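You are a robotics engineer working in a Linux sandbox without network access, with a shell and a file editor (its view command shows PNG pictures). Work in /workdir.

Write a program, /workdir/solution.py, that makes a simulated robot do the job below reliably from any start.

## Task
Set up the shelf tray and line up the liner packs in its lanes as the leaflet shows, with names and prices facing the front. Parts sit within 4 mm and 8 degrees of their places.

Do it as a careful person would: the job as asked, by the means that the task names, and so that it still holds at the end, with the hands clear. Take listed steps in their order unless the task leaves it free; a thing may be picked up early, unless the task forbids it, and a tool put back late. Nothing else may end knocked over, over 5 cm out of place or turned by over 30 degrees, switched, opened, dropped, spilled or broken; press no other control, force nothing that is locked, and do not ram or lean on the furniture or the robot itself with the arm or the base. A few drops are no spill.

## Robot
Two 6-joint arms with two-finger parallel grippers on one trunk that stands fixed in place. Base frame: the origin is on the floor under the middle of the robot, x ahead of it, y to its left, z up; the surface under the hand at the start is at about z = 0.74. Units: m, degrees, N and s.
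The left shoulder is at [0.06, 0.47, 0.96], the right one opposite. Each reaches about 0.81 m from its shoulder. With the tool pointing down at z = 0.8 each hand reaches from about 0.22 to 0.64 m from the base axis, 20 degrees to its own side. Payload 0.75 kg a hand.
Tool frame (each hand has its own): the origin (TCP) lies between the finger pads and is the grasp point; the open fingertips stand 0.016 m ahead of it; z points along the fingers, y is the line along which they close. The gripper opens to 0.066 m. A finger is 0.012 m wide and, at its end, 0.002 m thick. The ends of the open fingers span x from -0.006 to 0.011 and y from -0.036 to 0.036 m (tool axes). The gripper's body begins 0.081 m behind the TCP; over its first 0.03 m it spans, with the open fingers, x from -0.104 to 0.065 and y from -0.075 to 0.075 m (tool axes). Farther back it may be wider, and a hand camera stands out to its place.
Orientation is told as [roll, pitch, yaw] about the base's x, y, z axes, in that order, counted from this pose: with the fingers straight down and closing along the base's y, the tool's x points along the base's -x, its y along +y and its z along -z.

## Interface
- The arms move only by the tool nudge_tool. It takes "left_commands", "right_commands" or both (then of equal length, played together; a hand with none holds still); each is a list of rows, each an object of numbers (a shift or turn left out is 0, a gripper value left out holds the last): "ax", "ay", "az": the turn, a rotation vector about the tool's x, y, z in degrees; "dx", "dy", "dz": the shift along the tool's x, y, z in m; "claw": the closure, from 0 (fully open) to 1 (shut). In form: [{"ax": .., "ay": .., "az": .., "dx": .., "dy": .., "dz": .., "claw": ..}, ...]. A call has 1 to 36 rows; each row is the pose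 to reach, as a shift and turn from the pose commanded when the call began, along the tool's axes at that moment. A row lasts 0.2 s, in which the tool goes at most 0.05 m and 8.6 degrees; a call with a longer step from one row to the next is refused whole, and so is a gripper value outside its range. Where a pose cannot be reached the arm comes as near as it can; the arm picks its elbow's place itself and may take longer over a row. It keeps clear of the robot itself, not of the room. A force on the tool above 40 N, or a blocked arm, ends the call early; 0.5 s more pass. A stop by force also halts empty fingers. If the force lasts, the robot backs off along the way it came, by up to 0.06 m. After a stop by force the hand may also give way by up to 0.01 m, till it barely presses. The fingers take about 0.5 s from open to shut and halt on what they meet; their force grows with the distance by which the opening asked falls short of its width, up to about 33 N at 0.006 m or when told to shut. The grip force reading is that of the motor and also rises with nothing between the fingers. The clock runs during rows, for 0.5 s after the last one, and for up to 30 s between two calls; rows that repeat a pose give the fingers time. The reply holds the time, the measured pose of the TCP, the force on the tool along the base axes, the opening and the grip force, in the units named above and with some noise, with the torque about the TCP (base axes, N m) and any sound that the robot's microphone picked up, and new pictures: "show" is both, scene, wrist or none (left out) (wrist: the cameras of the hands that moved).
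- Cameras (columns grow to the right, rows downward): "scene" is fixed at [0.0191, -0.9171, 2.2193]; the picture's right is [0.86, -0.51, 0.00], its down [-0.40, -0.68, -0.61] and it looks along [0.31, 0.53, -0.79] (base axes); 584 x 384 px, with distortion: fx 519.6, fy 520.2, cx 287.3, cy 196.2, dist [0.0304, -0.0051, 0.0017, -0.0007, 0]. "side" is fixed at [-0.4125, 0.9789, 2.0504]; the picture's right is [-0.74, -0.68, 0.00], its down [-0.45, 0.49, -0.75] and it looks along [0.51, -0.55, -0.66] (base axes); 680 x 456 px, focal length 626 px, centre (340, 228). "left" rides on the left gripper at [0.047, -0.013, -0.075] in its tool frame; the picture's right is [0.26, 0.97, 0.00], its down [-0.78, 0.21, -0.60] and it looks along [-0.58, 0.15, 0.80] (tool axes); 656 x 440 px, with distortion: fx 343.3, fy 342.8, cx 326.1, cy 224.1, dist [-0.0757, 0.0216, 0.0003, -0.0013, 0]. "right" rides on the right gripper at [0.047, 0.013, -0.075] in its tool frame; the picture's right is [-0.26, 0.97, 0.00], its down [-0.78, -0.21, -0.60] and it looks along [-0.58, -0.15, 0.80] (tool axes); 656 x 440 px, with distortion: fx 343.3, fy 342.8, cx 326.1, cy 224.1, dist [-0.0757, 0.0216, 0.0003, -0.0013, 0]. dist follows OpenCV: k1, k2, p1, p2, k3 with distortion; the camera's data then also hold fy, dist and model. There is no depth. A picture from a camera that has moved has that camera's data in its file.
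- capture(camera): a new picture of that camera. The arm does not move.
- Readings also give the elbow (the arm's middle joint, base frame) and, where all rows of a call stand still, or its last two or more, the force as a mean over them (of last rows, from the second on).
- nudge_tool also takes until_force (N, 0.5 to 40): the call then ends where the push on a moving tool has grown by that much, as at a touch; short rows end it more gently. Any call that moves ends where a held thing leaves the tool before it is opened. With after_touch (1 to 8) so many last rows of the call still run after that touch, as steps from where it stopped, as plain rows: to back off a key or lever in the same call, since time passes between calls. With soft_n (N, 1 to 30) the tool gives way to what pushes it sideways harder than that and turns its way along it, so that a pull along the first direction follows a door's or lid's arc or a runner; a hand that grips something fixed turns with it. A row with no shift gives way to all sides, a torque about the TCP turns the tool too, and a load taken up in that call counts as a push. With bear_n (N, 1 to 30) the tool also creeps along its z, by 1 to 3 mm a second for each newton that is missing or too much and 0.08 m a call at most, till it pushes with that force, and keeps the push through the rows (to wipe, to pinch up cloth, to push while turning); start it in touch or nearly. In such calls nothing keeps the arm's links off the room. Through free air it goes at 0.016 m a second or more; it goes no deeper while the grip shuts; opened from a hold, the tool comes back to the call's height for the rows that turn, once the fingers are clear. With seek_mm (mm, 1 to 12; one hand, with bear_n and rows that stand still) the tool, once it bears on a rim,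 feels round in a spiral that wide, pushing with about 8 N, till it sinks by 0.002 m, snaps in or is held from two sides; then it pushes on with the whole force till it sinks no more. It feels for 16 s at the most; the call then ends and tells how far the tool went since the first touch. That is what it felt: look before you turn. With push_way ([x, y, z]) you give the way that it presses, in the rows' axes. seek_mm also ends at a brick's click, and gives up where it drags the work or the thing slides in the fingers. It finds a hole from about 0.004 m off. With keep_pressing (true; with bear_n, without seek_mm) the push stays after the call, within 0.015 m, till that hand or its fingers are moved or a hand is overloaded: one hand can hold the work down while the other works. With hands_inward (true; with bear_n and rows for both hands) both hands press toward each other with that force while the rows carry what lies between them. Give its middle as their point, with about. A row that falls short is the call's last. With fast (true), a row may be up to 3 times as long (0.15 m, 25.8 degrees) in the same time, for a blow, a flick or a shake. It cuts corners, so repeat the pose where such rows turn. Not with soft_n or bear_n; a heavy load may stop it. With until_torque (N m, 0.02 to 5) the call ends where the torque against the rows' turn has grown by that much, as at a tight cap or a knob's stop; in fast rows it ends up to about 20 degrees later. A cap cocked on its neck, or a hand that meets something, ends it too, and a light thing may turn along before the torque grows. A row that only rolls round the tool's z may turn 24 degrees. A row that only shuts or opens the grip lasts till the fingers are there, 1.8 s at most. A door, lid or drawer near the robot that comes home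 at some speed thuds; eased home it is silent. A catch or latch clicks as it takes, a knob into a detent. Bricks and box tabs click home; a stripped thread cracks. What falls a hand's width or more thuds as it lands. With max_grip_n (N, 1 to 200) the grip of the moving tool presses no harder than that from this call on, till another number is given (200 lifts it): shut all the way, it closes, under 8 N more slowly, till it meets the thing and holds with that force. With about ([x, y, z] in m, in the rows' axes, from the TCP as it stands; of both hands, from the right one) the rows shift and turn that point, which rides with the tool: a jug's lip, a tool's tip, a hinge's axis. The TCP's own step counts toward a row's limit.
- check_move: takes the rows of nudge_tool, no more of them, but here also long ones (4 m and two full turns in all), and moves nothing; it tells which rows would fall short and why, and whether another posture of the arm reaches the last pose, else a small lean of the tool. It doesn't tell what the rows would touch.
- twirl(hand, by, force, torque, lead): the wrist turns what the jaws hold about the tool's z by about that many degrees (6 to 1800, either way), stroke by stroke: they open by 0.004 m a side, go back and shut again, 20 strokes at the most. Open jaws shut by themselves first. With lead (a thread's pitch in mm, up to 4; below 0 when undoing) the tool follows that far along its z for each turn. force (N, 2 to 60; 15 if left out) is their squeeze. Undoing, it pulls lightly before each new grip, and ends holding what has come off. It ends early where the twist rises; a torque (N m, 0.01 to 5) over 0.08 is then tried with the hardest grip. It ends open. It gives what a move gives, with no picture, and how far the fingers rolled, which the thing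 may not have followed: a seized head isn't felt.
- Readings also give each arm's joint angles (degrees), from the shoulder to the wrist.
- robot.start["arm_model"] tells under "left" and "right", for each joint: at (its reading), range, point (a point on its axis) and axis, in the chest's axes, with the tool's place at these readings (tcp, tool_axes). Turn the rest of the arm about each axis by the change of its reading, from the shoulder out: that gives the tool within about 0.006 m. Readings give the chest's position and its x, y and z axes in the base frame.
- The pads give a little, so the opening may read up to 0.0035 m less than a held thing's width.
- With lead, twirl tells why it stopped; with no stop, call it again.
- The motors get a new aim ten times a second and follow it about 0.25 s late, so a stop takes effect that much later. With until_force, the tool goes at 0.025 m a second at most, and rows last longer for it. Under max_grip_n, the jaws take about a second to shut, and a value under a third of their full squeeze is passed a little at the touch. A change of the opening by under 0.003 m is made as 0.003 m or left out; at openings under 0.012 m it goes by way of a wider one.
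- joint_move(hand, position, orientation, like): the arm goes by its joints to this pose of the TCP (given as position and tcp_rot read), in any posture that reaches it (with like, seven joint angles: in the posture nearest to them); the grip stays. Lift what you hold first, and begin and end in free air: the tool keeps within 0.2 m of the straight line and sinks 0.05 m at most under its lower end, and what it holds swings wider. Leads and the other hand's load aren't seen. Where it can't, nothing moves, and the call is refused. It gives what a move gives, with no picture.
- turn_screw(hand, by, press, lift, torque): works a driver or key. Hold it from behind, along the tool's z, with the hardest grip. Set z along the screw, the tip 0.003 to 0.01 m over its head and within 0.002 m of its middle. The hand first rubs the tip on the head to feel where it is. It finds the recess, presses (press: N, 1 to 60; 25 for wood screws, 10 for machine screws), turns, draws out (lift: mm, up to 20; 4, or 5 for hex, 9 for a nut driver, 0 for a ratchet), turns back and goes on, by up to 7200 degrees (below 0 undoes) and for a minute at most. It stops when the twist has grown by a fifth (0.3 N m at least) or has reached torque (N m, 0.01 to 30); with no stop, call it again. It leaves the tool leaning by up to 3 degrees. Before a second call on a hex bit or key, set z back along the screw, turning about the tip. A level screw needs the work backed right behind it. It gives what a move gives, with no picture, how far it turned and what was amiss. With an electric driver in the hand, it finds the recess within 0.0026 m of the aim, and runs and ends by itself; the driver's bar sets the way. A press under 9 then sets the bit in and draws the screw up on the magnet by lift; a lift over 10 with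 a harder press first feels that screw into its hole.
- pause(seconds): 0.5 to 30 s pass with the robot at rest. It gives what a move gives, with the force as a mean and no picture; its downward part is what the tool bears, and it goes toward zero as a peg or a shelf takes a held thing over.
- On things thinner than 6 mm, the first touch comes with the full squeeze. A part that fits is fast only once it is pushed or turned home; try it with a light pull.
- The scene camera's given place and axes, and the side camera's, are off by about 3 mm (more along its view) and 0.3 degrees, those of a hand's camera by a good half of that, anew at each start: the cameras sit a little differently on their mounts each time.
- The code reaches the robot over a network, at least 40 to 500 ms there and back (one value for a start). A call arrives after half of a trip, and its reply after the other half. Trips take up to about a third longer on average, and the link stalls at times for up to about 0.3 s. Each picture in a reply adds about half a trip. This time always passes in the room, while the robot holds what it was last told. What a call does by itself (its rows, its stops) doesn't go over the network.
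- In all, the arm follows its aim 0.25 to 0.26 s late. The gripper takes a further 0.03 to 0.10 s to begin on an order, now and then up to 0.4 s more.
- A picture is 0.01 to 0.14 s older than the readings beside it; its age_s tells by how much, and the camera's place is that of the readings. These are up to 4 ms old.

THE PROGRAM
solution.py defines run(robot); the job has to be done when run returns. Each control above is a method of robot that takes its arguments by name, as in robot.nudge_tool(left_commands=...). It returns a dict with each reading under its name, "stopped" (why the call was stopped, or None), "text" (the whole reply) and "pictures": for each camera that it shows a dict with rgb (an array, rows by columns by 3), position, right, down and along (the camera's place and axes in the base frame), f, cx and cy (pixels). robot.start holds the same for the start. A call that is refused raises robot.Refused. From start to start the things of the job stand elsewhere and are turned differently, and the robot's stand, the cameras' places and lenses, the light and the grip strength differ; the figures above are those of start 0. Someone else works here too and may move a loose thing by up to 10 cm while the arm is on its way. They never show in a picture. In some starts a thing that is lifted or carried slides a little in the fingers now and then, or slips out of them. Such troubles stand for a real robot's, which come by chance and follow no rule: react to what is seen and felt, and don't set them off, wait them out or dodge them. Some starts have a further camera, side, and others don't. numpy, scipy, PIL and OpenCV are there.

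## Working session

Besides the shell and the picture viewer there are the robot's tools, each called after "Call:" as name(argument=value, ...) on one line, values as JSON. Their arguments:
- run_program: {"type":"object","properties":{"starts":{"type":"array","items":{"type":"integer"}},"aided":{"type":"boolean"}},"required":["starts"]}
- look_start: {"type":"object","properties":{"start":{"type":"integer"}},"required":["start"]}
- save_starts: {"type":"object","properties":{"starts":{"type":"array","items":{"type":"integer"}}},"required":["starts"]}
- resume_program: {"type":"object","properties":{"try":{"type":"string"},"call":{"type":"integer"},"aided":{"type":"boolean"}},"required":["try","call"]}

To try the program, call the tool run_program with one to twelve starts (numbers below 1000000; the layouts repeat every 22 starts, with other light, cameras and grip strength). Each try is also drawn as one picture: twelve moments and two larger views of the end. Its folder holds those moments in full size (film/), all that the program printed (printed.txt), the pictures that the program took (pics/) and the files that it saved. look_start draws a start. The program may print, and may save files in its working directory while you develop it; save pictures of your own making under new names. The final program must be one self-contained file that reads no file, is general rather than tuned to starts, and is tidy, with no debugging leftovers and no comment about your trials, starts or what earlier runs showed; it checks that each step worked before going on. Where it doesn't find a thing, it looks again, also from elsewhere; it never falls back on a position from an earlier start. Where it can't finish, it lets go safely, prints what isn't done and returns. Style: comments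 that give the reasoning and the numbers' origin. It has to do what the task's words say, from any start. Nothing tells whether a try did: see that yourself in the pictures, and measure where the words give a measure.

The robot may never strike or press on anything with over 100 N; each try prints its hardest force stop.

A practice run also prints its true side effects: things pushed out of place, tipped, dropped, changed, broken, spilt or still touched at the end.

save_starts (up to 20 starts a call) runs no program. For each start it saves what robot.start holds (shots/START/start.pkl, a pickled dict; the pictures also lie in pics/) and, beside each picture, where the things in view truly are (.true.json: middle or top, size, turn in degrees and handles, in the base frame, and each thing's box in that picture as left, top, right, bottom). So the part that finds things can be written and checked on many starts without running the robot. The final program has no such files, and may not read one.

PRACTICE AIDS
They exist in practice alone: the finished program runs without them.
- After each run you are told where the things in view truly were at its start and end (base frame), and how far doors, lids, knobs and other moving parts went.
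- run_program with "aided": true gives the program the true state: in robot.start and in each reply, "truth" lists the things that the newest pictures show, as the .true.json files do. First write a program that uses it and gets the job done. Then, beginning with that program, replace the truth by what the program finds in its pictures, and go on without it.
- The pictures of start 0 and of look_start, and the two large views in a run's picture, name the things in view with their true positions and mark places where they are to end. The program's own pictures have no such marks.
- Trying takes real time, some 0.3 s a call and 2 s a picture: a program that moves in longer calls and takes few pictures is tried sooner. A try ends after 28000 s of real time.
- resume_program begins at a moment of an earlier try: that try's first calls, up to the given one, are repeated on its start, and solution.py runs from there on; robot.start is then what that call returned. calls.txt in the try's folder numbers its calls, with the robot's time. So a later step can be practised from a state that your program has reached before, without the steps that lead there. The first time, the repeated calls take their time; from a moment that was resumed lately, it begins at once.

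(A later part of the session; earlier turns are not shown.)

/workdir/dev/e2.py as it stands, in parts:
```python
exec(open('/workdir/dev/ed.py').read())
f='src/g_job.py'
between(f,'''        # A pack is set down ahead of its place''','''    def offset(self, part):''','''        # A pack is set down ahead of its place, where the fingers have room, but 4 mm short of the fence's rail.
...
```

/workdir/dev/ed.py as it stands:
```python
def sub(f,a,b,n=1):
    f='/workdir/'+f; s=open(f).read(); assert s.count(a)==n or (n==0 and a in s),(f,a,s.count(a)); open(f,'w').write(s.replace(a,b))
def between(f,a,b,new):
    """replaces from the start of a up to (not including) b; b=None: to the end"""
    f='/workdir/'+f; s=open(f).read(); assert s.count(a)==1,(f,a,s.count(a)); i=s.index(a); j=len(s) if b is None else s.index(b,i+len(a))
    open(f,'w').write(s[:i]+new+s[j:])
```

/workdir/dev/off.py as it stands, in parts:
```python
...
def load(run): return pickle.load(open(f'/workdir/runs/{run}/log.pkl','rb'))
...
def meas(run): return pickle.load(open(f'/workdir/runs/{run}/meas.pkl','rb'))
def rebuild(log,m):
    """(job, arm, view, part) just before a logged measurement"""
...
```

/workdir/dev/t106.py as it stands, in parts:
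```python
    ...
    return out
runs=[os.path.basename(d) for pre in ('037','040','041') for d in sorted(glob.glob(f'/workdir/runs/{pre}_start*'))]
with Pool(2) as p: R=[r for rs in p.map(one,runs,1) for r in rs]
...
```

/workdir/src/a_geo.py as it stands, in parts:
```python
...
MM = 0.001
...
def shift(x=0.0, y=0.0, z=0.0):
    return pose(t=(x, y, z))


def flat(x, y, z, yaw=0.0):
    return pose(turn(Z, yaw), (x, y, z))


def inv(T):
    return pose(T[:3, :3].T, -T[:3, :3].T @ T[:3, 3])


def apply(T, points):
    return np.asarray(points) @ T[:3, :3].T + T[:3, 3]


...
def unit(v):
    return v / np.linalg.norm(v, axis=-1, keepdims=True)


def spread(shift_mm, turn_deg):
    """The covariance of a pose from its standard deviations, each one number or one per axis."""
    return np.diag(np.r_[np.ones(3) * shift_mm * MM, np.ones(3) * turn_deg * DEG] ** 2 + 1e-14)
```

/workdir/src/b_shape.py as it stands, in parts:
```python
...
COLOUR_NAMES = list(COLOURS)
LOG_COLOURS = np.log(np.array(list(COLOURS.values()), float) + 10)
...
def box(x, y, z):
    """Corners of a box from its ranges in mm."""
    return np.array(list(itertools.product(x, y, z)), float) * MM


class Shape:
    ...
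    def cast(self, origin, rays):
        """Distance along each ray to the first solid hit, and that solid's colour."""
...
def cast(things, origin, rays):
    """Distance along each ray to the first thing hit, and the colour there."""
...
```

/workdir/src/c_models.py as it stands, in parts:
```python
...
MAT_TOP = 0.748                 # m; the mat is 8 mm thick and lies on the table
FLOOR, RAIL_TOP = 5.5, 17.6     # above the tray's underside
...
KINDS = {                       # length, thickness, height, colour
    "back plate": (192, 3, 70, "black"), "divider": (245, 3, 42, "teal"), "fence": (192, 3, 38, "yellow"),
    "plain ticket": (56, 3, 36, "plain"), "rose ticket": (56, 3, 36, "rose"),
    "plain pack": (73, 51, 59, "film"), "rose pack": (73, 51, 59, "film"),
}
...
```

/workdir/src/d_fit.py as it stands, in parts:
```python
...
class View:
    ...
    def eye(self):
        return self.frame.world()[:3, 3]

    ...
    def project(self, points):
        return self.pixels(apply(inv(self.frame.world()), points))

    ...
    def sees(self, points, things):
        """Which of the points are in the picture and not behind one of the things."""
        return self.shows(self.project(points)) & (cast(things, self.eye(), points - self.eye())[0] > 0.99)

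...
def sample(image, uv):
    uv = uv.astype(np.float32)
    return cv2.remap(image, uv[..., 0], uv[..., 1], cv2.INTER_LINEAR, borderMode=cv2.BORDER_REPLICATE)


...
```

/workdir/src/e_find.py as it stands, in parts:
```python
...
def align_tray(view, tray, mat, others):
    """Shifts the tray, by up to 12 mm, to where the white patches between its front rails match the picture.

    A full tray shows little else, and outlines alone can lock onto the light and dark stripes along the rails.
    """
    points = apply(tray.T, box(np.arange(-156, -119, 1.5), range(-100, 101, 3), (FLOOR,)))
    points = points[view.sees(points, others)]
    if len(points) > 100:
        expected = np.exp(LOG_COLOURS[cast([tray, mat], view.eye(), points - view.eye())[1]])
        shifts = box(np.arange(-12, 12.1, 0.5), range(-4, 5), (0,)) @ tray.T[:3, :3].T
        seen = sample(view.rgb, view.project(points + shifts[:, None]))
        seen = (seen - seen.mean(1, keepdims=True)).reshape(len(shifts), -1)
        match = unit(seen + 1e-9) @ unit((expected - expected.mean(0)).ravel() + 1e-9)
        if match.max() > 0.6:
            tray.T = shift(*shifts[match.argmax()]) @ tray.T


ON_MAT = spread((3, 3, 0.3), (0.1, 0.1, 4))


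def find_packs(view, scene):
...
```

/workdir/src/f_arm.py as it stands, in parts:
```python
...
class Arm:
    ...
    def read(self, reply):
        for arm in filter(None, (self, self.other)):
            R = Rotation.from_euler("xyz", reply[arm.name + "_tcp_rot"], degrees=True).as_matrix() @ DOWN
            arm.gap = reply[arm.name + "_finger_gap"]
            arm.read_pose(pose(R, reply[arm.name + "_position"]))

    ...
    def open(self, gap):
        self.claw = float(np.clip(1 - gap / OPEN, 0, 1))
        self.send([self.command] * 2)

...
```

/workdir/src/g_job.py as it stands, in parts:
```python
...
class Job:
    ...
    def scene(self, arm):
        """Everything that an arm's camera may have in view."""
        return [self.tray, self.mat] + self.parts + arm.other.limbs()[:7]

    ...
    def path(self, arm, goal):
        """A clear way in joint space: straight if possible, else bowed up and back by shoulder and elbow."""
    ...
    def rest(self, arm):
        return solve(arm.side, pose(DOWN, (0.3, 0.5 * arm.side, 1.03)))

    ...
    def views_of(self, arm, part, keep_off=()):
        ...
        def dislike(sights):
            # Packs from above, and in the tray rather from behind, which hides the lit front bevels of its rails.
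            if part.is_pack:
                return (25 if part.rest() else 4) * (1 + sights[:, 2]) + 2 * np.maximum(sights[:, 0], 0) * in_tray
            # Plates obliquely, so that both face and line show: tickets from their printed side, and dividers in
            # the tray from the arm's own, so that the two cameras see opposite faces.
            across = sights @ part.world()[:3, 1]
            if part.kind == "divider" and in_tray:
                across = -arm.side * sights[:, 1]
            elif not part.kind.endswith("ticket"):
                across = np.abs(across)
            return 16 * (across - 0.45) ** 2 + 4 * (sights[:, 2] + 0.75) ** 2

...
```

View /workdir/v/a.png

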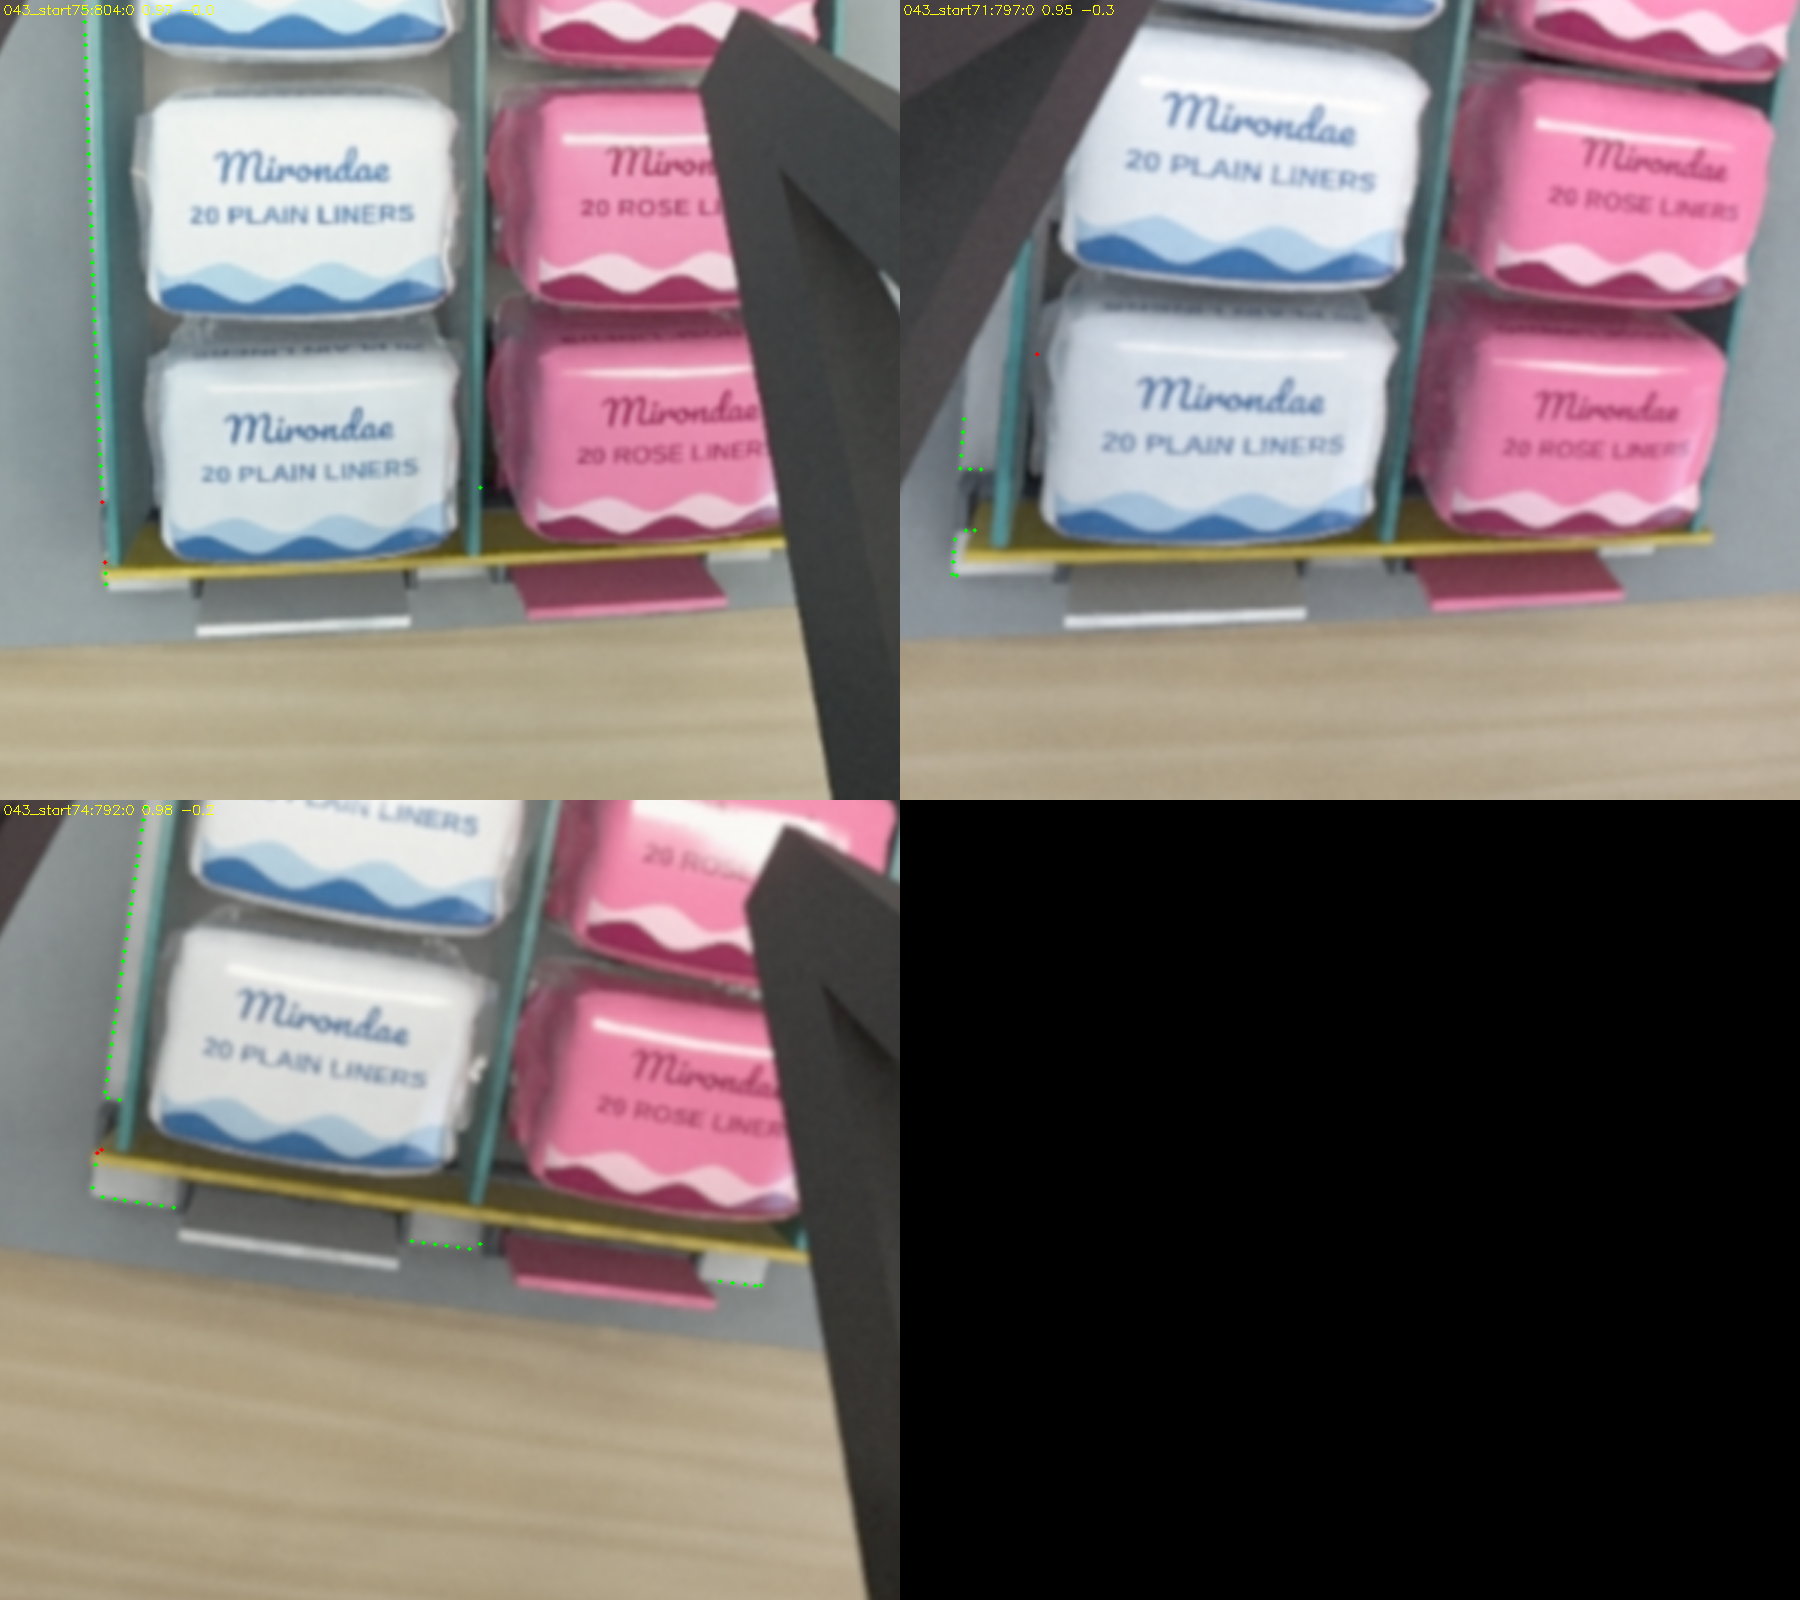

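```bash
cd /workdir && cat > dev/t109.py <<'E'
# area match: error against the number of white and rail points seen
exec(open('/workdir/dev/off.py').read())
import sys,glob,os
from multiprocessing import Pool
def one(run):
    M=meas(run); log=load(run); out=[]
    for a,m in zip(M,M[1:]):
        if a['part'] is not None or m['part'] is None or not m['ok'] or a['call']!=m['call']: continue
        b=m['before']; kind,T,tag,_=b['parts'][m['part']]; npl=sum(p is not None for p in b['places'])
        if tag is None or npl<13: continue
        k=max(k for k in range(m['call']+1) if log[k][0]=='capture'); truth=log[k][2]['truth']
        tt=next((t for t in truth if 'tray' in t['name']),None)
        if not tt: continue
        TT=inv(flat(*tt['centre'][:2],MAT_TOP,tt['yaw']+90)); L=[apply(TT,np.array(t['centre'])) for t in truth if kind.split()[-1] in t['name']]
        if not L: continue
        job,arm,view,_=rebuild(log,a); tray=job.tray
        points = apply(tray.T, box(np.arange(-156, -119, 1.5), range(-100, 101, 3), (FLOOR,)))
        points = points[view.sees(points, job.scene(arm)[2:])]
        if len(points)<=100: continue
        col=cast([tray, job.mat], view.eye(), points - view.eye())[1]; expected = np.exp(LOG_COLOURS[col])
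        shifts = box(np.arange(-12, 12.1, 0.5), range(-4, 5), (0,)) @ tray.T[:3, :3].T
        seen = sample(view.rgb, view.project(points + shifts[:, None]))
        seen = (seen - seen.mean(1, keepdims=True)).reshape(len(shifts), -1)
        match = unit(seen + 1e-9) @ unit((expected - expected.mean(0)).ravel() + 1e-9)
        c=apply(inv(shift(*shifts[match.argmax()]) @ tray.T)@m['T'],KINDS[kind][2]*MM/2*Z); e=min((c-l for l in L),key=np.linalg.norm)/MM
        out.append((run,m['call'],kind,e[0],match.max(),(col==0).sum(),(col==2).sum(),len(col),shifts[match.argmax()][0]/MM))
    return out
runs=[os.path.basename(d) for pre in sys.argv[1:] for d in sorted(glob.glob(f'/workdir/runs/{pre}_start*'))]
with Pool(2) as p: R=[r for rs in p.map(one,runs,1) for r in rs]
A=np.array([r[3:] for r in R],float); print(len(A))
for r in R:
    if abs(r[3])>2.6 and r[4]>.55 and abs(r[8])>1: print(r[0],r[1],r[2],'err %.1f match %.2f white %d rail %d all %d shift %.1f'%r[3:])
for lo,hi in ((0,20),(20,50),(50,100),(100,200),(200,999)):
    q=A[(A[:,1]>.6)&(np.minimum(A[:,2],A[:,3])>=lo)&(np.minimum(A[:,2],A[:,3])<hi)]
    if len(q): print(lo,hi,len(q),q[:,0].mean().round(2),q[:,0].std().round(2))
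E
export OMP_NUM_THREADS=1 OPENBLAS_NUM_THREADS=1; python3 dev/t109.py 037 040 041 043
```

```text
1047
037_start20 765 plain pack err -4.8 match 0.58 white 356 rail 436 all 1261 shift 4.5
037_start40 920 plain pack err 5.2 match 0.65 white 247 rail 412 all 1128 shift -4.0
037_start42 785 plain pack err 4.1 match 0.64 white 263 rail 414 all 1146 shift -4.5
037_start42 793 rose pack err 4.9 match 0.61 white 213 rail 396 all 1042 shift -4.0
037_start43 880 rose pack err -3.3 match 0.58 white 250 rail 407 all 1126 shift 3.5
037_start55 781 plain pack err -3.8 match 0.62 white 341 rail 407 all 1217 shift 4.0
037_start77 822 plain pack err 2.6 match 0.83 white 83 rail 69 all 302 shift -2.0
040_start45 906 plain pack err 4.7 match 0.64 white 245 rail 410 all 1124 shift -4.5
040_start46 827 plain pack err -4.8 match 0.58 white 180 rail 212 all 640 shift 5.6
040_start47 830 plain pack err 4.4 match 0.63 white 271 rail 391 all 1131 shift -4.0
040_start47 840 rose pack err -4.6 match 0.58 white 352 rail 453 all 1274 shift 5.0
040_start48 843 rose pack err -2.9 match 0.70 white 242 rail 353 all 1064 shift 3.0
040_start48 849 rose pack err -5.9 match 0.58 white 335 rail 451 all 1255 shift 5.0
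040_start48 891 rose ticket err -6.3 match 0.59 white 249 rail 442 all 1025 shift 3.0
040_start48 921 rose ticket err -6.2 match 0.58 white 240 rail 403 all 969 shift 2.5
040_start48 951 rose ticket err -6.4 match 0.59 white 250 rail 408 all 993 shift 3.0
040_start49 831 rose pack err -6.1 match 0.57 white 358 rail 475 all 1302 shift 5.0
040_start50 847 plain pack err 3.5 match 0.78 white 120 rail 155 all 637 shift -2.5
040_start50 851 plain pack err 4.8 match 0.64 white 275 rail 384 all 1128 shift -4.5
040_start50 857 rose pack err 2.8 match 0.57 white 366 rail 451 all 1286 shift -3.0
040_start53 750 plain pack err 4.4 match 0.64 white 274 rail 433 all 1176 shift -4.0
040_start56 733 rose pack err -3.3 match 0.63 white 324 rail 419 all 1212 shift 4.0
040_start58 815 rose pack err -4.1 match 0.57 white 355 rail 430 all 1254 shift 4.5
041_start60 760 rose pack err -5.1 match 0.58 white 358 rail 457 all 1284 shift 4.5
041_start62 905 plain pack err -5.1 match 0.60 white 324 rail 423 all 1200 shift 5.0
041_start63 694 fence err -3.2 match 0.70 white 40 rail 32 all 123 shift 3.5
041_start63 696 fence err 3.3 match 0.56 white 297 rail 837 all 1603 shift 2.0
041_start63 835 rose pack err 3.4 match 0.73 white 113 rail 257 all 611 shift -4.5
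041_start66 783 rose pack err -5.0 match 0.57 white 358 rail 435 all 1262 shift 4.5
041_start68 823 plain pack err -4.1 match 0.57 white 243 rail 284 all 866 shift 4.5
041_start68 835 rose pack err -2.9 match 0.59 white 179 rail 188 all 635 shift 3.0
043_start70 824 rose pack err -3.2 match 0.62 white 327 rail 438 all 1234 shift 3.5
043_start71 797 rose pack err 6.6 match 0.77 white 4 rail 17 all 143 shift -7.0
043_start74 790 plain pack err -3.1 match 0.64 white 16 rail 28 all 218 shift 3.5
043_start74 792 plain pack err -5.0 match 0.57 white 51 rail 36 all 340 shift 1.5
043_start74 800 rose pack err 3.0 match 0.58 white 337 rail 463 all 1269 shift -2.5
043_start75 804 plain pack err 11.6 match 0.92 white 0 rail 14 all 138 shift -12.0
043_start80 784 plain pack err -3.0 match 0.68 white 48 rail 29 all 232 shift 2.5
043_start82 800 plain pack err 2.7 match 0.82 white 120 rail 135 all 603 shift -1.5
0 20 27 0.66 2.84
20 50 119 -0.5 1.18
50 100 74 0.23 1.0
100 200 113 0.59 0.98
200 999 650 -0.29 0.93
```

```bash
cd /workdir && cat > /tmp/e.py <<'E'
exec(open('/workdir/dev/ed.py').read())
between('src/e_find.py','''    points = points[view.sees(points, others)]
    if len(points) > 100:''','''ON_MAT = spread(''','''    points = points[view.sees(points, others)]
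    colours = cast([tray, mat], view.eye(), points - view.eye())[1]
    if min(np.sum(colours == COLOUR_NAMES.index(name)) for name in ("white", "rail")) < 50:     # hidden by the fence
        return
    expected = np.exp(LOG_COLOURS[colours])
    shifts = box(np.arange(-12, 12.1, 0.5), range(-4, 5), (0,)) @ tray.T[:3, :3].T
    seen = sample(view.rgb, view.project(points + shifts[:, None]))
    seen = (seen - seen.mean(1, keepdims=True)).reshape(len(shifts), -1)
    match = unit(seen + 1e-9) @ unit((expected - expected.mean(0)).ravel())
    if match.max() > 0.68:      # the light top edges of fence and tickets pass for a patch by up to 0.65
        tray.T = shift(*shifts[match.argmax()]) @ tray.T


''')
sub('src/g_job.py','''            # Packs from above, and in the tray rather from behind, which hides the lit front bevels of its rails.
            if part.is_pack:
                return (25 if part.rest() else 4) * (1 + sights[:, 2]) + 2 * np.maximum(sights[:, 0], 0) * in_tray
''','''            # Packs from above. Until the fence is in the way, the tray's front shows truest from behind, where the
            # lit bevels of its rails don't pass for its floor.
            if part.is_pack:
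                behind = in_tray and not self.places[-3].part
                return (25 if part.rest() else 4) * (1 + sights[:, 2]) + 2 * behind * np.maximum(sights[:, 0], 0)
''')
E
python3 /tmp/e.py; sed -i "s/for pre in ('037','040','041') for d/for pre in ('037','040','041','043') for d/" dev/t106.py; export OMP_NUM_THREADS=1 OPENBLAS_NUM_THREADS=1; time python3 dev/t106.py 12 15 3 v0 src src@-3 src@5 2>&1 | cut -c1-200; grep -n -A12 "^\[28[0-9]\]" runs/043_start81/say.txt | cut -c1-200 | head -40
```

```text
pack log       350 fail 10 mean -0.00 sd 1.44 ysd 0.84 >1.5: 46 >2.5: 15 t 0.00 [('43_75', 804, 11.5), ('41_63', 782, -9.5), ('41_63', 778, -8.1), ('41_63', 776, -7.3)]
pack v0        350 fail 10 mean -0.06 sd 1.22 ysd 0.83 >1.5: 35 >2.5: 12 t 0.07 [('41_63', 782, -9.5), ('41_63', 778, -8.1), ('41_63', 776, -7.3), ('41_57', 719, -3.7)]
pack src       350 fail 11 mean -0.06 sd 1.20 ysd 0.85 >1.5: 36 >2.5: 11 t 0.11 [('41_63', 782, -9.5), ('41_63', 778, -8.1), ('41_63', 776, -7.3), ('41_57', 719, -3.7)]
pack src@-3    350 fail 17 mean 0.30 sd 1.40 ysd 0.84 >1.5: 64 >2.5: 36 t 0.12 [('41_63', 776, -7.3), ('43_72', 985, 5.0), ('40_49', 657, 4.5), ('41_59', 710, 4.4)]
pack src@5     350 fail 23 mean -0.50 sd 1.87 ysd 0.86 >1.5: 64 >2.5: 41 t 0.13 [('43_74', 792, -8.6), ('40_48', 911, -7.6), ('40_48', 941, -7.4), ('41_63', 776, -7.3)]
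plate log       241 fail 1 mean -0.32 sd 1.09 ysd 0.82 >1.5: 43 >2.5: 10 t 0.00 [('41_63', 698, 6.2), ('41_63', 696, 3.2), ('40_48', 951, -3.1), ('40_48', 921, -3.1)]
plate v0        241 fail 1 mean -0.31 sd 1.09 ysd 0.81 >1.5: 42 >2.5: 10 t 0.07 [('41_63', 698, 6.2), ('41_63', 696, 3.2), ('40_48', 951, -3.1), ('40_48', 921, -3.1)]
plate src       241 fail 1 mean -0.35 sd 1.07 ysd 0.82 >1.5: 42 >2.5: 10 t 0.11 [('41_63', 698, 6.2), ('41_63', 696, 3.2), ('40_48', 951, -3.1), ('40_48', 921, -3.1)]
plate src@-3    241 fail 1 mean -0.20 sd 1.25 ysd 0.82 >1.5: 51 >2.5: 11 t 0.12 [('41_63', 690, 5.9), ('41_63', 698, 5.7), ('41_63', 683, 5.1), ('40_53', 687, 3.7)]
plate src@5     241 fail 1 mean -1.13 sd 2.19 ysd 0.82 >1.5: 67 >2.5: 37 t 0.12 [('41_63', 792, -11.2), ('40_48', 951, -8.0), ('40_48', 921, -7.8), ('40_48', 891, -7.8)]
58:[287] FREE HANDS after Stuck("the right arm doesn't reach")
59:[288] grasp L plain pack[448,318,748,-94] tip [ 0.  0. 39.] tilt 12 lean -0 cam 0.2
60-[296]    measure l False plain pack[448,317,748,-93]  true-est [40.  53.7  0.5] yaw -91.0 tilt 0
61-[298]   picked False gap 66.0
62-[298] grasp L plain pack[448,317,748,-93] tip [ 0.  0. 39.] tilt 24 lean -0 cam 0.4
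63-[300]    measure l False plain pack[448,317,748,-93]  true-est [40.  53.7  0.5] yaw -91.0 tilt 0
64-[302]    measure l False plain pack[448,317,748,-93]  true-est [40.  53.7  0.5] yaw -91.0 tilt 0
65-[304]    measure l False plain pack[448,317,748,-93]  true-est [40.  53.7  0.5] yaw -91.0 tilt 0
66-[306]    measure l False plain pack[448,317,748,-93]  true-est [40.  53.7  0.5] yaw -91.0 tilt 0
67-[306] FORGET plain pack[448,317,748,-93] 
68-[306]   picked False gap 66.0
69-[310] survey -> 15 missing []
70-[310] grasp L plain pack[554,318,748,-90] tip [ 0.  0. 39.] tilt 12 lean -0 cam 0.2
71-[321]  put at [85.  44.2  5.5] tip [-0.7 -0.  37.8] tilt 12 lean -0 cam 0.2
real	2m33.143s
user	4m57.855s
sys	0m3.504s
```

```bash
cd /workdir && sed -n 38,58p runs/043_start81/say.txt | cut -c1-200; echo; awk -F'[][]' '$2>=415 && $2<=490' runs/043_start72/say.txt | cut -c1-200; echo; awk -F'[][]' '($2>=232 && $2<=260)||($2>=812 && $2<=835)' runs/043_start73/say.txt | cut -c1-260; cat src/f_arm.py
```

```text
[130]  put at [137.9   0.    5.5] tip [27.9 -0.  45.8] tilt -36 lean 0 cam 0.6
[146]   released back plate[564,48,754,90] true-est [-1.5  2.5  0.5] yaw 90.0 tilt 0
[146] DONE back plate [-0.3  0.   0.3  0.9  0.1 -0.1]  t 380.0
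[146] grasp R divider[588,-213,748,0] tip [-36.8   0.   22. ] tilt 0 lean 0 cam 0.0
[156]  put at [  8.  -88.4   5.5] tip [-37.3   0.   22.5] tilt 0 lean 0 cam -0.0
[176]   released divider[435,-40,754,0] true-est [-0.7  4.1  0.5] yaw -90.0 tilt 5
[176] grasp L divider[435,-40,754,0] tip [-36.8   0.   22. ] tilt 36 lean -0 cam 0.6
[187]  put at [ 8.  88.4  5.5] tip [-36.6  -0.   22.9] tilt 36 lean -0 cam 0.6
[206]   released divider[436,136,754,0] true-est [-0.9  3.3  0.4] yaw -90.0 tilt 0
[206] DONE divider [ 0.6 -0.1 -0.3  0.8 -0.2  0. ] TRUE [ 0.  -0.4  0.5] yaw -90.0 tilt 0 t 523.4
[206] grasp R divider[588,-113,748,0] tip [-36.8   0.   22. ] tilt 30 lean -0 cam 0.5
[216]  put at [ 7.9 -0.   5.5] tip [-35.4   0.   22.8] tilt 30 lean 0 cam 0.5
[235]   released divider[435,49,754,0] true-est [-0.2  2.5  0.5] yaw -90.0 tilt 0
[235] DONE divider [ 0.6  0.8 -0.2 -0.  -0.3  0.1] TRUE [0.  0.  0.5] yaw -90.0 tilt 0 t 599.4
[235] grasp R divider[588,-163,748,0] tip [-36.8   0.   22. ] tilt 6 lean -0 cam 0.1
[244]  put at [  8.  -88.4   5.5] tip [-36.4  -0.   22.5] tilt 6 lean -0 cam 0.1
[263]   released divider[436,-45,754,-1] true-est [-0.4  5.1  0.4] yaw -92.0 tilt 0
[263] grasp R divider[436,-45,754,-1] tip [ 0.  0. 22.] tilt 6 lean -0 cam 0.1
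[274]  put at [  7.9 -88.4   5.5] tip [-0.7 -0.  22.6] tilt 6 lean -0 cam 0.1
[278]     fit divider BAD 0.02 n=3 moved [ 0.1 -0.   0.  -0.  -0.2  0. ] sd [2.2 1.2 1.2 1.2 2.  0.5]
[287] FREE HANDS after Stuck("the right arm doesn't reach")

[423]  put at [-86.6  44.2   5.5] tip [-0.5  0.  26.6] tilt 6 lean 20 cam -0.1
[425]    measure l False plain pack[341,89,839,-90] held true-est [  0.7   2.3 -17.7] yaw -87.0 tilt 4
[434]    measure l False plain pack[343,90,839,-89] held true-est [  0.5   2.5 -17.7] yaw -87.0 tilt 2
[442]    measure l False plain pack[342,91,838,-89] held true-est [  0.4   3.4 -16.6] yaw -87.0 tilt 2
[447]    measure l False plain pack[343,92,839,-90] held true-est [  0.4   3.4 -16.2] yaw -87.0 tilt 2
[453]    measure l False plain pack[342,91,838,-90] held true-est [  0.3   2.6 -15.8] yaw -87.0 tilt 2
[459]    measure l False plain pack[342,91,839,-90] held true-est [  0.2   3.2 -16.2] yaw -87.0 tilt 2
[463] FREE HANDS after Stuck("the plain pack doesn't go down")
[463]  put at [229.6 165.   -0.5] tip [-0.5  0.  26.6] tilt 6 lean 20 cam -0.1
[478]   released plain pack[660,205,749,-87] true-est [-0.2  2.6 -0.1] yaw -88.0 tilt 0
[478] grasp L plain pack[660,205,749,-87] tip [ 0.   0.  28.2] tilt 12 lean 24 cam -0.2
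[488]  put at [-86.6  44.2   5.5] tip [-0.1  0.  28.7] tilt 12 lean 20 cam -0.2
[490]     fit tray BAD 0.01 n=1 moved [-0.   0.1 -0.  -0.  -0.   0. ] sd [1.  0.5 0.4 0.1 0.1 0.2]
[490]     fit tray BAD 0.11 n=15 moved [ 9.8 -5.1 -0.   0.   0.  -2.6] sd [0.3 0.3 0.4 0.1 0.1 0.2]
[490]     fit tray BAD 0.14 n=14 moved [ 45.4 -73.4   0.    0.   -0.    7.9] sd [0.5 0.4 0.4 0.1 0.1 0.2]

[237]  put at [8.  0.  5.5] tip [-36.3  -0.   23.7] tilt 30 lean -0 cam 0.5
[246] !! stopped: stopped in row 10 (right hand): the force on the tool passed its limit at 40 N (the readings are from after th
[256]   released divider[436,45,754,0] true-est [2.1 3.7 0.3] yaw -90.0 tilt 3
[256] DONE divider [ 0.5  1.3  0.1 -2.6 -0.2  0.1] TRUE [1.  1.  0.5] yaw -90.0 tilt 3 t 678.7
[256] grasp R divider[585,-214,748,0] tip [-36.8   0.   22. ] tilt 0 lean 0 cam 0.0
[824] !! stopped: stopped in row 9 (right hand): the force on the tool passed its limit at 40 N (the readings are from after the
[825]     fit plain ticket BAD 0.91 n=10 moved [-0.5  0.1 -0.3 -0.  -0.3 -0. ] sd [1.9 0.9 1.6 1.2 1.8 0.5]
[825]     fit plain ticket BAD 1.00 n=10 moved [-1.8  0.1 -0.4 -0.   0.7 -0. ] sd [4.2 1.1 2.9 1.2 4.2 0.5]
[825]    measure l False plain ticket[412,91,754,-91] held true-est [2.  5.3 0.1] yaw -90.0 tilt 1
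[829]     fit plain ticket BAD 0.00 n=0 moved [0. 0. 0. 0. 0. 0.] sd [2.  3.  0.5 4.  0.2 0.7]
[829]     fit plain ticket BAD 0.00 n=0 moved [0. 0. 0. 0. 0. 0.] sd [2.  2.  5.  4.  4.  0.7]
[829]    measure l False plain ticket[411,92,753,-90]  true-est [3.1 4.  0.5] yaw -90.0 tilt 3
[831]   released plain ticket[412,92,754,-90] true-est [1.5 4.4 0.5] yaw -90.0 tilt 3
[831] DONE plain ticket [ 0.5  1.7 -0.9 -2.5 -0.1 -0.1] TRUE [-0.8  1.8  0.5] yaw -90.0 tilt 3 t 1942.3
[831] grasp R rose ticket[416,-154,748,-90] tip [ 0.  0. 22.] tilt -12 lean 0 cam 0.2


# ---------------------------------------------------------------- the arms

# The arms' build, as in robot.start["arm_model"]. Joint angles (degrees) are counted alike for both arms.
SHOULDER = np.array([0.06, 0.47, 0.96])
UPPER, FORE, HAND, BEND = 0.30594, 0.3, 0.1997, 11.31
FLANGE = np.array([[0.0, 0, 1], [0, 1, 0], [-1, 0, 0]])
# Inside the joints' ranges. An elbow straighter than 39 degrees turns the joints' friction into a force reading
# near the 40 N stop, and a wrist straighter than 18 is close to its singular pose.
LOW = np.array([-120, -70, 39, -110, 18, -165])
HIGH = np.array([120, 66, 140, 110, 118, 165])
SLACK = np.array([8, 4, 8, 8, 7, 8])    # how far a move that was planned inside these limits may still pass them
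LIFT = 85 * MM          # carries a part's underside over the tallest one, the 70 mm back plate
# Spread of what the readings don't know: joint zeros (degrees), the shoulder's place (m) and lean (degrees),
# sag of joints 2 to 5 (degrees per N m), lengths of upper arm and forearm, and the fingers' place (m).
UNKNOWN = np.r_[[2.5] * 6, [7 * MM] * 3, [0.3] * 2, [0.3] * 4, [1.5 * MM] * 5]
RANDOM = np.random.default_rng(0)


class Stuck(Exception):
    """A step that can't be done."""


def chain(side, q, stretch=(0, 0)):
    """The poses of upper arm, forearm and tool; the links run along their x."""
    upper = pose(turn(Z, q[0]) @ turn(Y, q[1] + BEND - 90), SHOULDER * (1, side, 1))
    fore = upper @ pose(turn(Y, q[2] - BEND), (UPPER + stretch[0]) * X)
    wrist = pose(turn(X, q[3]) @ turn(Y, q[4]) @ turn(X, q[5]) @ FLANGE, (FORE + stretch[1]) * X)
    return upper, fore, fore @ wrist @ shift(z=HAND)


def solve(side, T):
    """Joint angles for one tool pose or an array of them; out of reach, the elbow comes out straight."""
    x, y, z = (T[..., :3, k] for k in range(3))
    w = T[..., :3, 3] - HAND * z - SHOULDER * (1, side, 1)
    swing, d = np.arctan2(w[..., 1], w[..., 0]), np.linalg.norm(w, axis=-1)
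    bend = np.arccos(np.clip((d * d - UPPER ** 2 - FORE ** 2) / (2 * UPPER * FORE), -1, 1))
    lean = np.arccos(w[..., 2] / d) - np.arctan2(FORE * np.sin(bend), UPPER + FORE * np.cos(bend))
    ahead = np.stack([np.sin(lean + bend) * np.cos(swing), np.sin(lean + bend) * np.sin(swing), np.cos(lean + bend)], -1)
    across = np.stack([-np.sin(swing), np.cos(swing), 0 * swing], -1)
    q = [swing, lean - BEND * DEG, bend + BEND * DEG,
         np.arctan2((across * z).sum(-1), (np.cross(across, ahead) * z).sum(-1)),
         np.arccos(np.clip((ahead * z).sum(-1), -1, 1)), np.arctan2((ahead * y).sum(-1), -(ahead * x).sum(-1))]
    return np.stack(q, -1) / DEG


def levers(side, q):
    """How far out the elbow, the wrist and the tool's direction bear on joints 2 to 5 under gravity."""
    upper, fore, tool = chain(side, q)
    axes = np.array([upper[:3, 1], upper[:3, 1], fore[:3, 0], fore[:3, :3] @ turn(X, q[3])[:, 1]])
    return axes @ np.cross(Z, [UPPER * upper[:3, 0], FORE * fore[:3, 0], tool[:3, 2]]).T


def true_pose(side, q, errors):
    zero, place, lean, sag, stretch, tip = np.split(errors, [6, 9, 11, 15, 17])
    # Torque (N m) from about 1 kg each of upper arm, forearm and hand.
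    torque = (levers(side, q) * [(24, 14, 0.8), (0, 14, 0.8), (0, 0, 0.8), (0, 0, 0.8)]).sum(1)
    shoulder = shift(*SHOULDER * (1, side, 1))
    stand = shoulder @ pose(turn(np.r_[lean, 0], 1), place) @ inv(shoulder)
    return stand @ chain(side, q + zero + np.r_[0, sag * torque, 0], stretch)[2] @ shift(*tip)


def play(side, q):
    """Where each joint comes to rest from its command: the middle, and how far it trails that either way.

    Gravity sets the middle and friction the trail, which grows with the shoulder's load (fitted to slow sweeps).
    """
    arms = levers(side, q)
    load = arms[0] @ (1, 0.75, 0.07) - 0.4
    return (np.array([0, 1.33 + 3.2 * load, 0.45, 0.5 * arms[2, 2], -0.08 + 0.6 * arms[3, 2], 0]),
            np.array([0.16, 1.15 + 1.9 * load, 0.43, 0.17, 0.28, 0.18]))


class Arm:
    """An arm that is steered by where its tool truly is."""

    def __init__(self, robot, name):
        self.robot, self.name, self.side = robot, name, 1 if name == "left" else -1
        self.shoulder = SHOULDER * (1, self.side, 1)
        self.errors, self.doubt = np.zeros(len(UNKNOWN)), np.diag(UNKNOWN ** 2)
        self.tool, self.mount = Frame(np.eye(4)), camera_mount(self.side)
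        self.bias = np.zeros((2, 6))        # what play() misses of the middle and of the trail
        self.drag = np.zeros(6)             # how far a load holds the joints back
        self.other, self.claw, self.stop = None, 0.0, None
        self.whim = 0       # chance in the choice of poses, so that a step that failed is tried another way
        self.held, self.origin = None, None     # the part in the fingers, and where it stood
        self.read(robot.start)
        self.command, self.command_known = self.q, False
        self.lens = self.view(robot.start["pictures"][name])
        # The place given with a picture is that of the readings, but for a fixed shift in the base frame.
        self.camera_shift = camera_pose(robot.start["pictures"][name])[:3, 3] - (chain(self.side, self.q)[2] @ self.mount)[:3, 3]

    def read(self, reply):
        for arm in filter(None, (self, self.other)):
            R = Rotation.from_euler("xyz", reply[arm.name + "_tcp_rot"], degrees=True).as_matrix() @ DOWN
            arm.gap = reply[arm.name + "_finger_gap"]
            arm.read_pose(pose(R, reply[arm.name + "_position"]))

    def read_pose(self, T):
        self.q = solve(self.side, T)
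        self.tool.T = self.pose_at(self.q)

    def pose_at(self, q):
        return true_pose(self.side, q, self.errors)

    def joints(self, T):
        """The joint readings at which the tool truly has this pose."""
        aim = shift(*-self.errors[6:9]) @ T
        for _ in range(4):
            q = solve(self.side, aim) - self.errors[:6]
            aim = T @ inv(self.pose_at(q)) @ aim
        return q

    def strain(self, T):
        """A cost for each of an array of tool poses: low with room to spare, infinite beyond the limits."""
        q = solve(self.side, shift(*-self.errors[6:9]) @ T) - self.errors[:6]
        room = np.minimum(q - LOW, HIGH - q)
        cost = 2 * (np.maximum(1 - room / (10, 6, 14, 20, 15, 25), 0) ** 2).sum(-1)
        # The wrist keeps off the trunk, and the hand's body off the robot's stand (check_move: x 0.175, z 0.86).
        wrist = T[..., :3, 3] - HAND * T[..., :3, 2]
        x, _, z = np.moveaxis(T[..., :3, :3] @ box((-115, 65), (-75, 75), (-125, -81)).T + T[..., :3, 3:], -2, 0)
        clear = (np.hypot(wrist[..., 0], wrist[..., 1]) > 0.22) & ((x > 0.185) | (z > 0.885)).all(-1)
        return np.where((room.min(-1) > 0) & clear, cost + self.whim * RANDOM.random(cost.shape), np.inf)

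    def hand(self, T=None, gap=None):
        """The hand as things, now or at another pose: both fingertips, both knuckles, the body."""
        tool, gap = Frame(self.tool.T if T is None else T), self.gap if gap is None else gap
        fingers = [Frame(shift(y=s * gap / 2), tool, FINGERS[s][k]) for k in (0, 1) for s in (-1, 1)]
        return fingers + [Frame(np.eye(4), tool, BODY)]

    def limbs(self, q=None):
        """The whole arm as things, with what it holds."""
        q = self.q if q is None else q
        T = self.pose_at(q)
        things = self.hand(T) + [Frame(link, None, LINK) for link in chain(self.side, q)[:2]]
        return things + ([Frame(T @ self.held.T, None, self.held.shape)] if self.held else [])

    # ------------------------------------------------------------ seeing

    def picture(self):
        """A new picture. Its camera data update the pose, since the wrist creeps a little after a move."""
        picture = self.robot.capture(camera=self.name)["pictures"][self.name]
        self.read_pose(shift(*-self.camera_shift) @ camera_pose(picture) @ inv(camera_mount(self.side)))
        return picture

    def view(self, picture=None):
        view = View(picture or self.picture(), Frame(self.mount, Frame(self.tool.T)))
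        view.hide(self.hand()[:4])
        return view

    def fit_mount(self, pictures):
        """Finds the camera's place on the hand from the open fingers, which stay sharp in the pictures' mean."""
        mean = dict(pictures[0], rgb=np.mean([p["rgb"] for p in pictures], 0))
        view, hand = View(mean, Frame(camera_mount(self.side))), self.hand(np.eye(4), OPEN)
        view.hide([Frame(finger.T, None, Shape([(finger.shape.corners[:8], "robot")])) for finger in hand[2:4]])
        backdrop = Frame(np.eye(4), None, Shape([(box((-3e3, 3e3), (-3e3, 3e3), (500, 510)), "mat")], 9.0))
        good = Fit(view, hand[:2], hand[:2] + [backdrop], view.frame, spread(1.4, 0.12), least=0.5).good
        self.mount = view.frame.T
        return good

    def learn(self, picture, q, tray, scene):
        """Improves the estimate of the arm's errors from a picture of the tray (a Kalman filter's step)."""
        self.tool.T = T = self.pose_at(q)
        view = self.view(picture)
        G = np.array([difference(T, true_pose(self.side, q, self.errors + 1e-3 * e)) / (1e-3 * e.sum())
                      for e in np.diag(UNKNOWN)]).T
        prior = G @ self.doubt @ G.T + spread(0.2, 0.04)
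        fit = Fit(view, [tray], scene, view.frame.parent, prior, least=0.7)
        good = fit.good and fit.count > 120
        if good:
            gain = self.doubt @ G.T @ np.linalg.inv(prior)
            change = gain @ fit.moved
            self.errors = self.errors + change
            # A twentieth of the change stays in doubt, as the step is only linear.
            self.doubt = self.doubt - gain @ (prior - fit.covariance) @ gain.T + np.diag((change / 20) ** 2)
        self.tool.T = self.pose_at(self.q)
        return good

    # ------------------------------------------------------------ moving

    def jump(self, q):
        """Moves by joint_move, after which the commanded pose is known exactly. For free air only."""
        T = chain(self.side, q)[2]
        angles = Rotation.from_matrix(T[:3, :3] @ DOWN).as_euler("xyz", degrees=True)
        like = np.insert(q * (-self.side, 1, 1, -self.side, 1, -self.side), 2, 0)
        reply = self.robot.joint_move(hand=self.name, position=T[:3, 3].tolist(), orientation=angles.tolist(),
                                      like=like.tolist())
        self.read(reply)
        self.command, self.command_known = (self.q, False) if reply["stopped"] else (q, True)

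    def send(self, commands, **options):
        """Plays joint commands as rows of nudge_tool. Returns whether all of them ran."""
        rows, at = [], self.command
        for command in commands:
            x = difference(chain(self.side, at)[2], chain(self.side, command)[2])
            n = int(max(np.linalg.norm(x[:3]) / 0.04, np.linalg.norm(x[3:]) / (7.5 * DEG))) + 1     # a row's limits
            rows += list(np.linspace(at, command, n + 1)[1:])
            at = command
        for first in range(0, len(rows), 36):
            start, part = chain(self.side, self.command)[2], rows[first:first + 36]
            steps = [difference(start, chain(self.side, q)[2]) / (1, 1, 1, DEG, DEG, DEG) for q in part]
            plain = [dict(zip(("dx", "dy", "dz", "ax", "ay", "az"), x.tolist()), claw=self.claw) for x in steps]
            reply = self.robot.nudge_tool(**{self.name + "_commands": plain}, **options)
            self.read(reply)
            self.command, self.stop = part[-1], reply["stopped"]
            if self.stop:       # the next rows count from where the tool has come to rest
                self.command, self.command_known = self.q, False
                return False
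            if any("out of reach" in key for key in reply):
                self.command, self.command_known = self.q - play(self.side, self.q)[0], False
                raise Stuck(f"the {self.name} arm falls short")
        return True

    def follow(self, path, learn=True):
        """Leads the joints through these readings, each commanded beyond its aim by the play of its direction."""
        moves = np.abs(path - self.q).max(0) > (0.05, 0.08, 0.1, 0.15, 0.15, 0.15)      # else not worth a move
        q, commands = self.q, []
        for aim in np.where(moves, path, self.q):
            way = np.sign(aim - q)
            middle, trail = play(self.side, aim)
            middle = middle + self.drag + self.bias[0]
            lag = middle - way * (trail + self.bias[1])
            commands += [aim - lag] if commands else [q - lag, aim - lag]       # takes up the play before moving
            q = aim
        # The last row puts each command in the middle of its play, where the joint neither creeps nor is jogged.
        if not self.send(commands + commands[-1:] * 2 + [q - middle]):
            return False
        if learn:       # slowly, since most of a single miss is chance
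            self.bias += 0.07 * np.clip(self.q - q, -0.4, 0.4) * [np.abs(way), -way]
        return True

    def line(self, T, pace=15 * MM, learn=True):
        """Moves the tool straight to a pose, by pace a row."""
        start, x = self.tool.T, difference(self.tool.T, T)
        n = int(max(np.linalg.norm(x[:3]) / pace, np.linalg.norm(x[3:]) / (5 * DEG))) + 1
        path = np.array([self.joints(start @ step(x * (k + 1) / n)) for k in range(n)])
        if (np.minimum(path - LOW, HIGH - path) < np.minimum(np.minimum(self.q - LOW, HIGH - self.q) - 1, -SLACK)).any():
            raise Stuck(f"the {self.name} arm doesn't reach")
        return self.follow(path, learn)

    def miss(self, T, points):
        """How far points that ride with the tool (tool axes) are from where they would be with the tool at T."""
        return apply(self.tool.T, points) - apply(T, points)

    def settle(self, T, points, within, pace=15 * MM):
        """Moves to a pose in free air and corrects until the points are within that distance, seen from above."""
        for _ in range(5):
            self.line(T, pace)
            miss = self.miss(T, points)
            blocked = self.stop or miss[:, 2].max() > 9 * MM       # free moves end up to 6 mm high
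            if blocked or (np.linalg.norm(miss[:, :2], axis=1).max() < within and np.abs(miss[:, 2]).max() < 2 * within):
                break
        return not self.stop and np.linalg.norm(miss, axis=1).max() < 4 * within

    def rise(self):
        """Lifts the fingertips, and what they hold, straight up until they are over all parts."""
        for _ in range(4):      # friction in the joints can stop a move
            lowest = min(apply(thing.world(), thing.shape.corners)[:, 2].min()
                         for thing in filter(None, self.hand()[:2] + [self.held]))
            if lowest > MAT_TOP + LIFT - 10 * MM:
                return
            up = MAT_TOP + LIFT - lowest
            try:
                self.line(shift(z=up) @ self.tool.T)
            except Stuck:       # at full stretch the hand only rises if it also comes back
                self.line(shift(*up * (Z + unit(self.shoulder - self.tool.T[:3, 3]) / 4)) @ self.tool.T)
        raise Stuck(f"the {self.name} hand doesn't come up")

    def grips(self, span):
        """Whether the opening fits a part of that size: a 3 mm plate reads 1.9 mm, and empty fingers 0."""
        return max(span - 9 * MM, 0.8 * MM) < self.gap < span + 5.5 * MM

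    def open(self, gap):
        self.claw = float(np.clip(1 - gap / OPEN, 0, 1))
        self.send([self.command] * 2)

    def shut(self, force):
        self.claw = 1.0
        self.send([self.command] * 4, max_grip_n=force)
```

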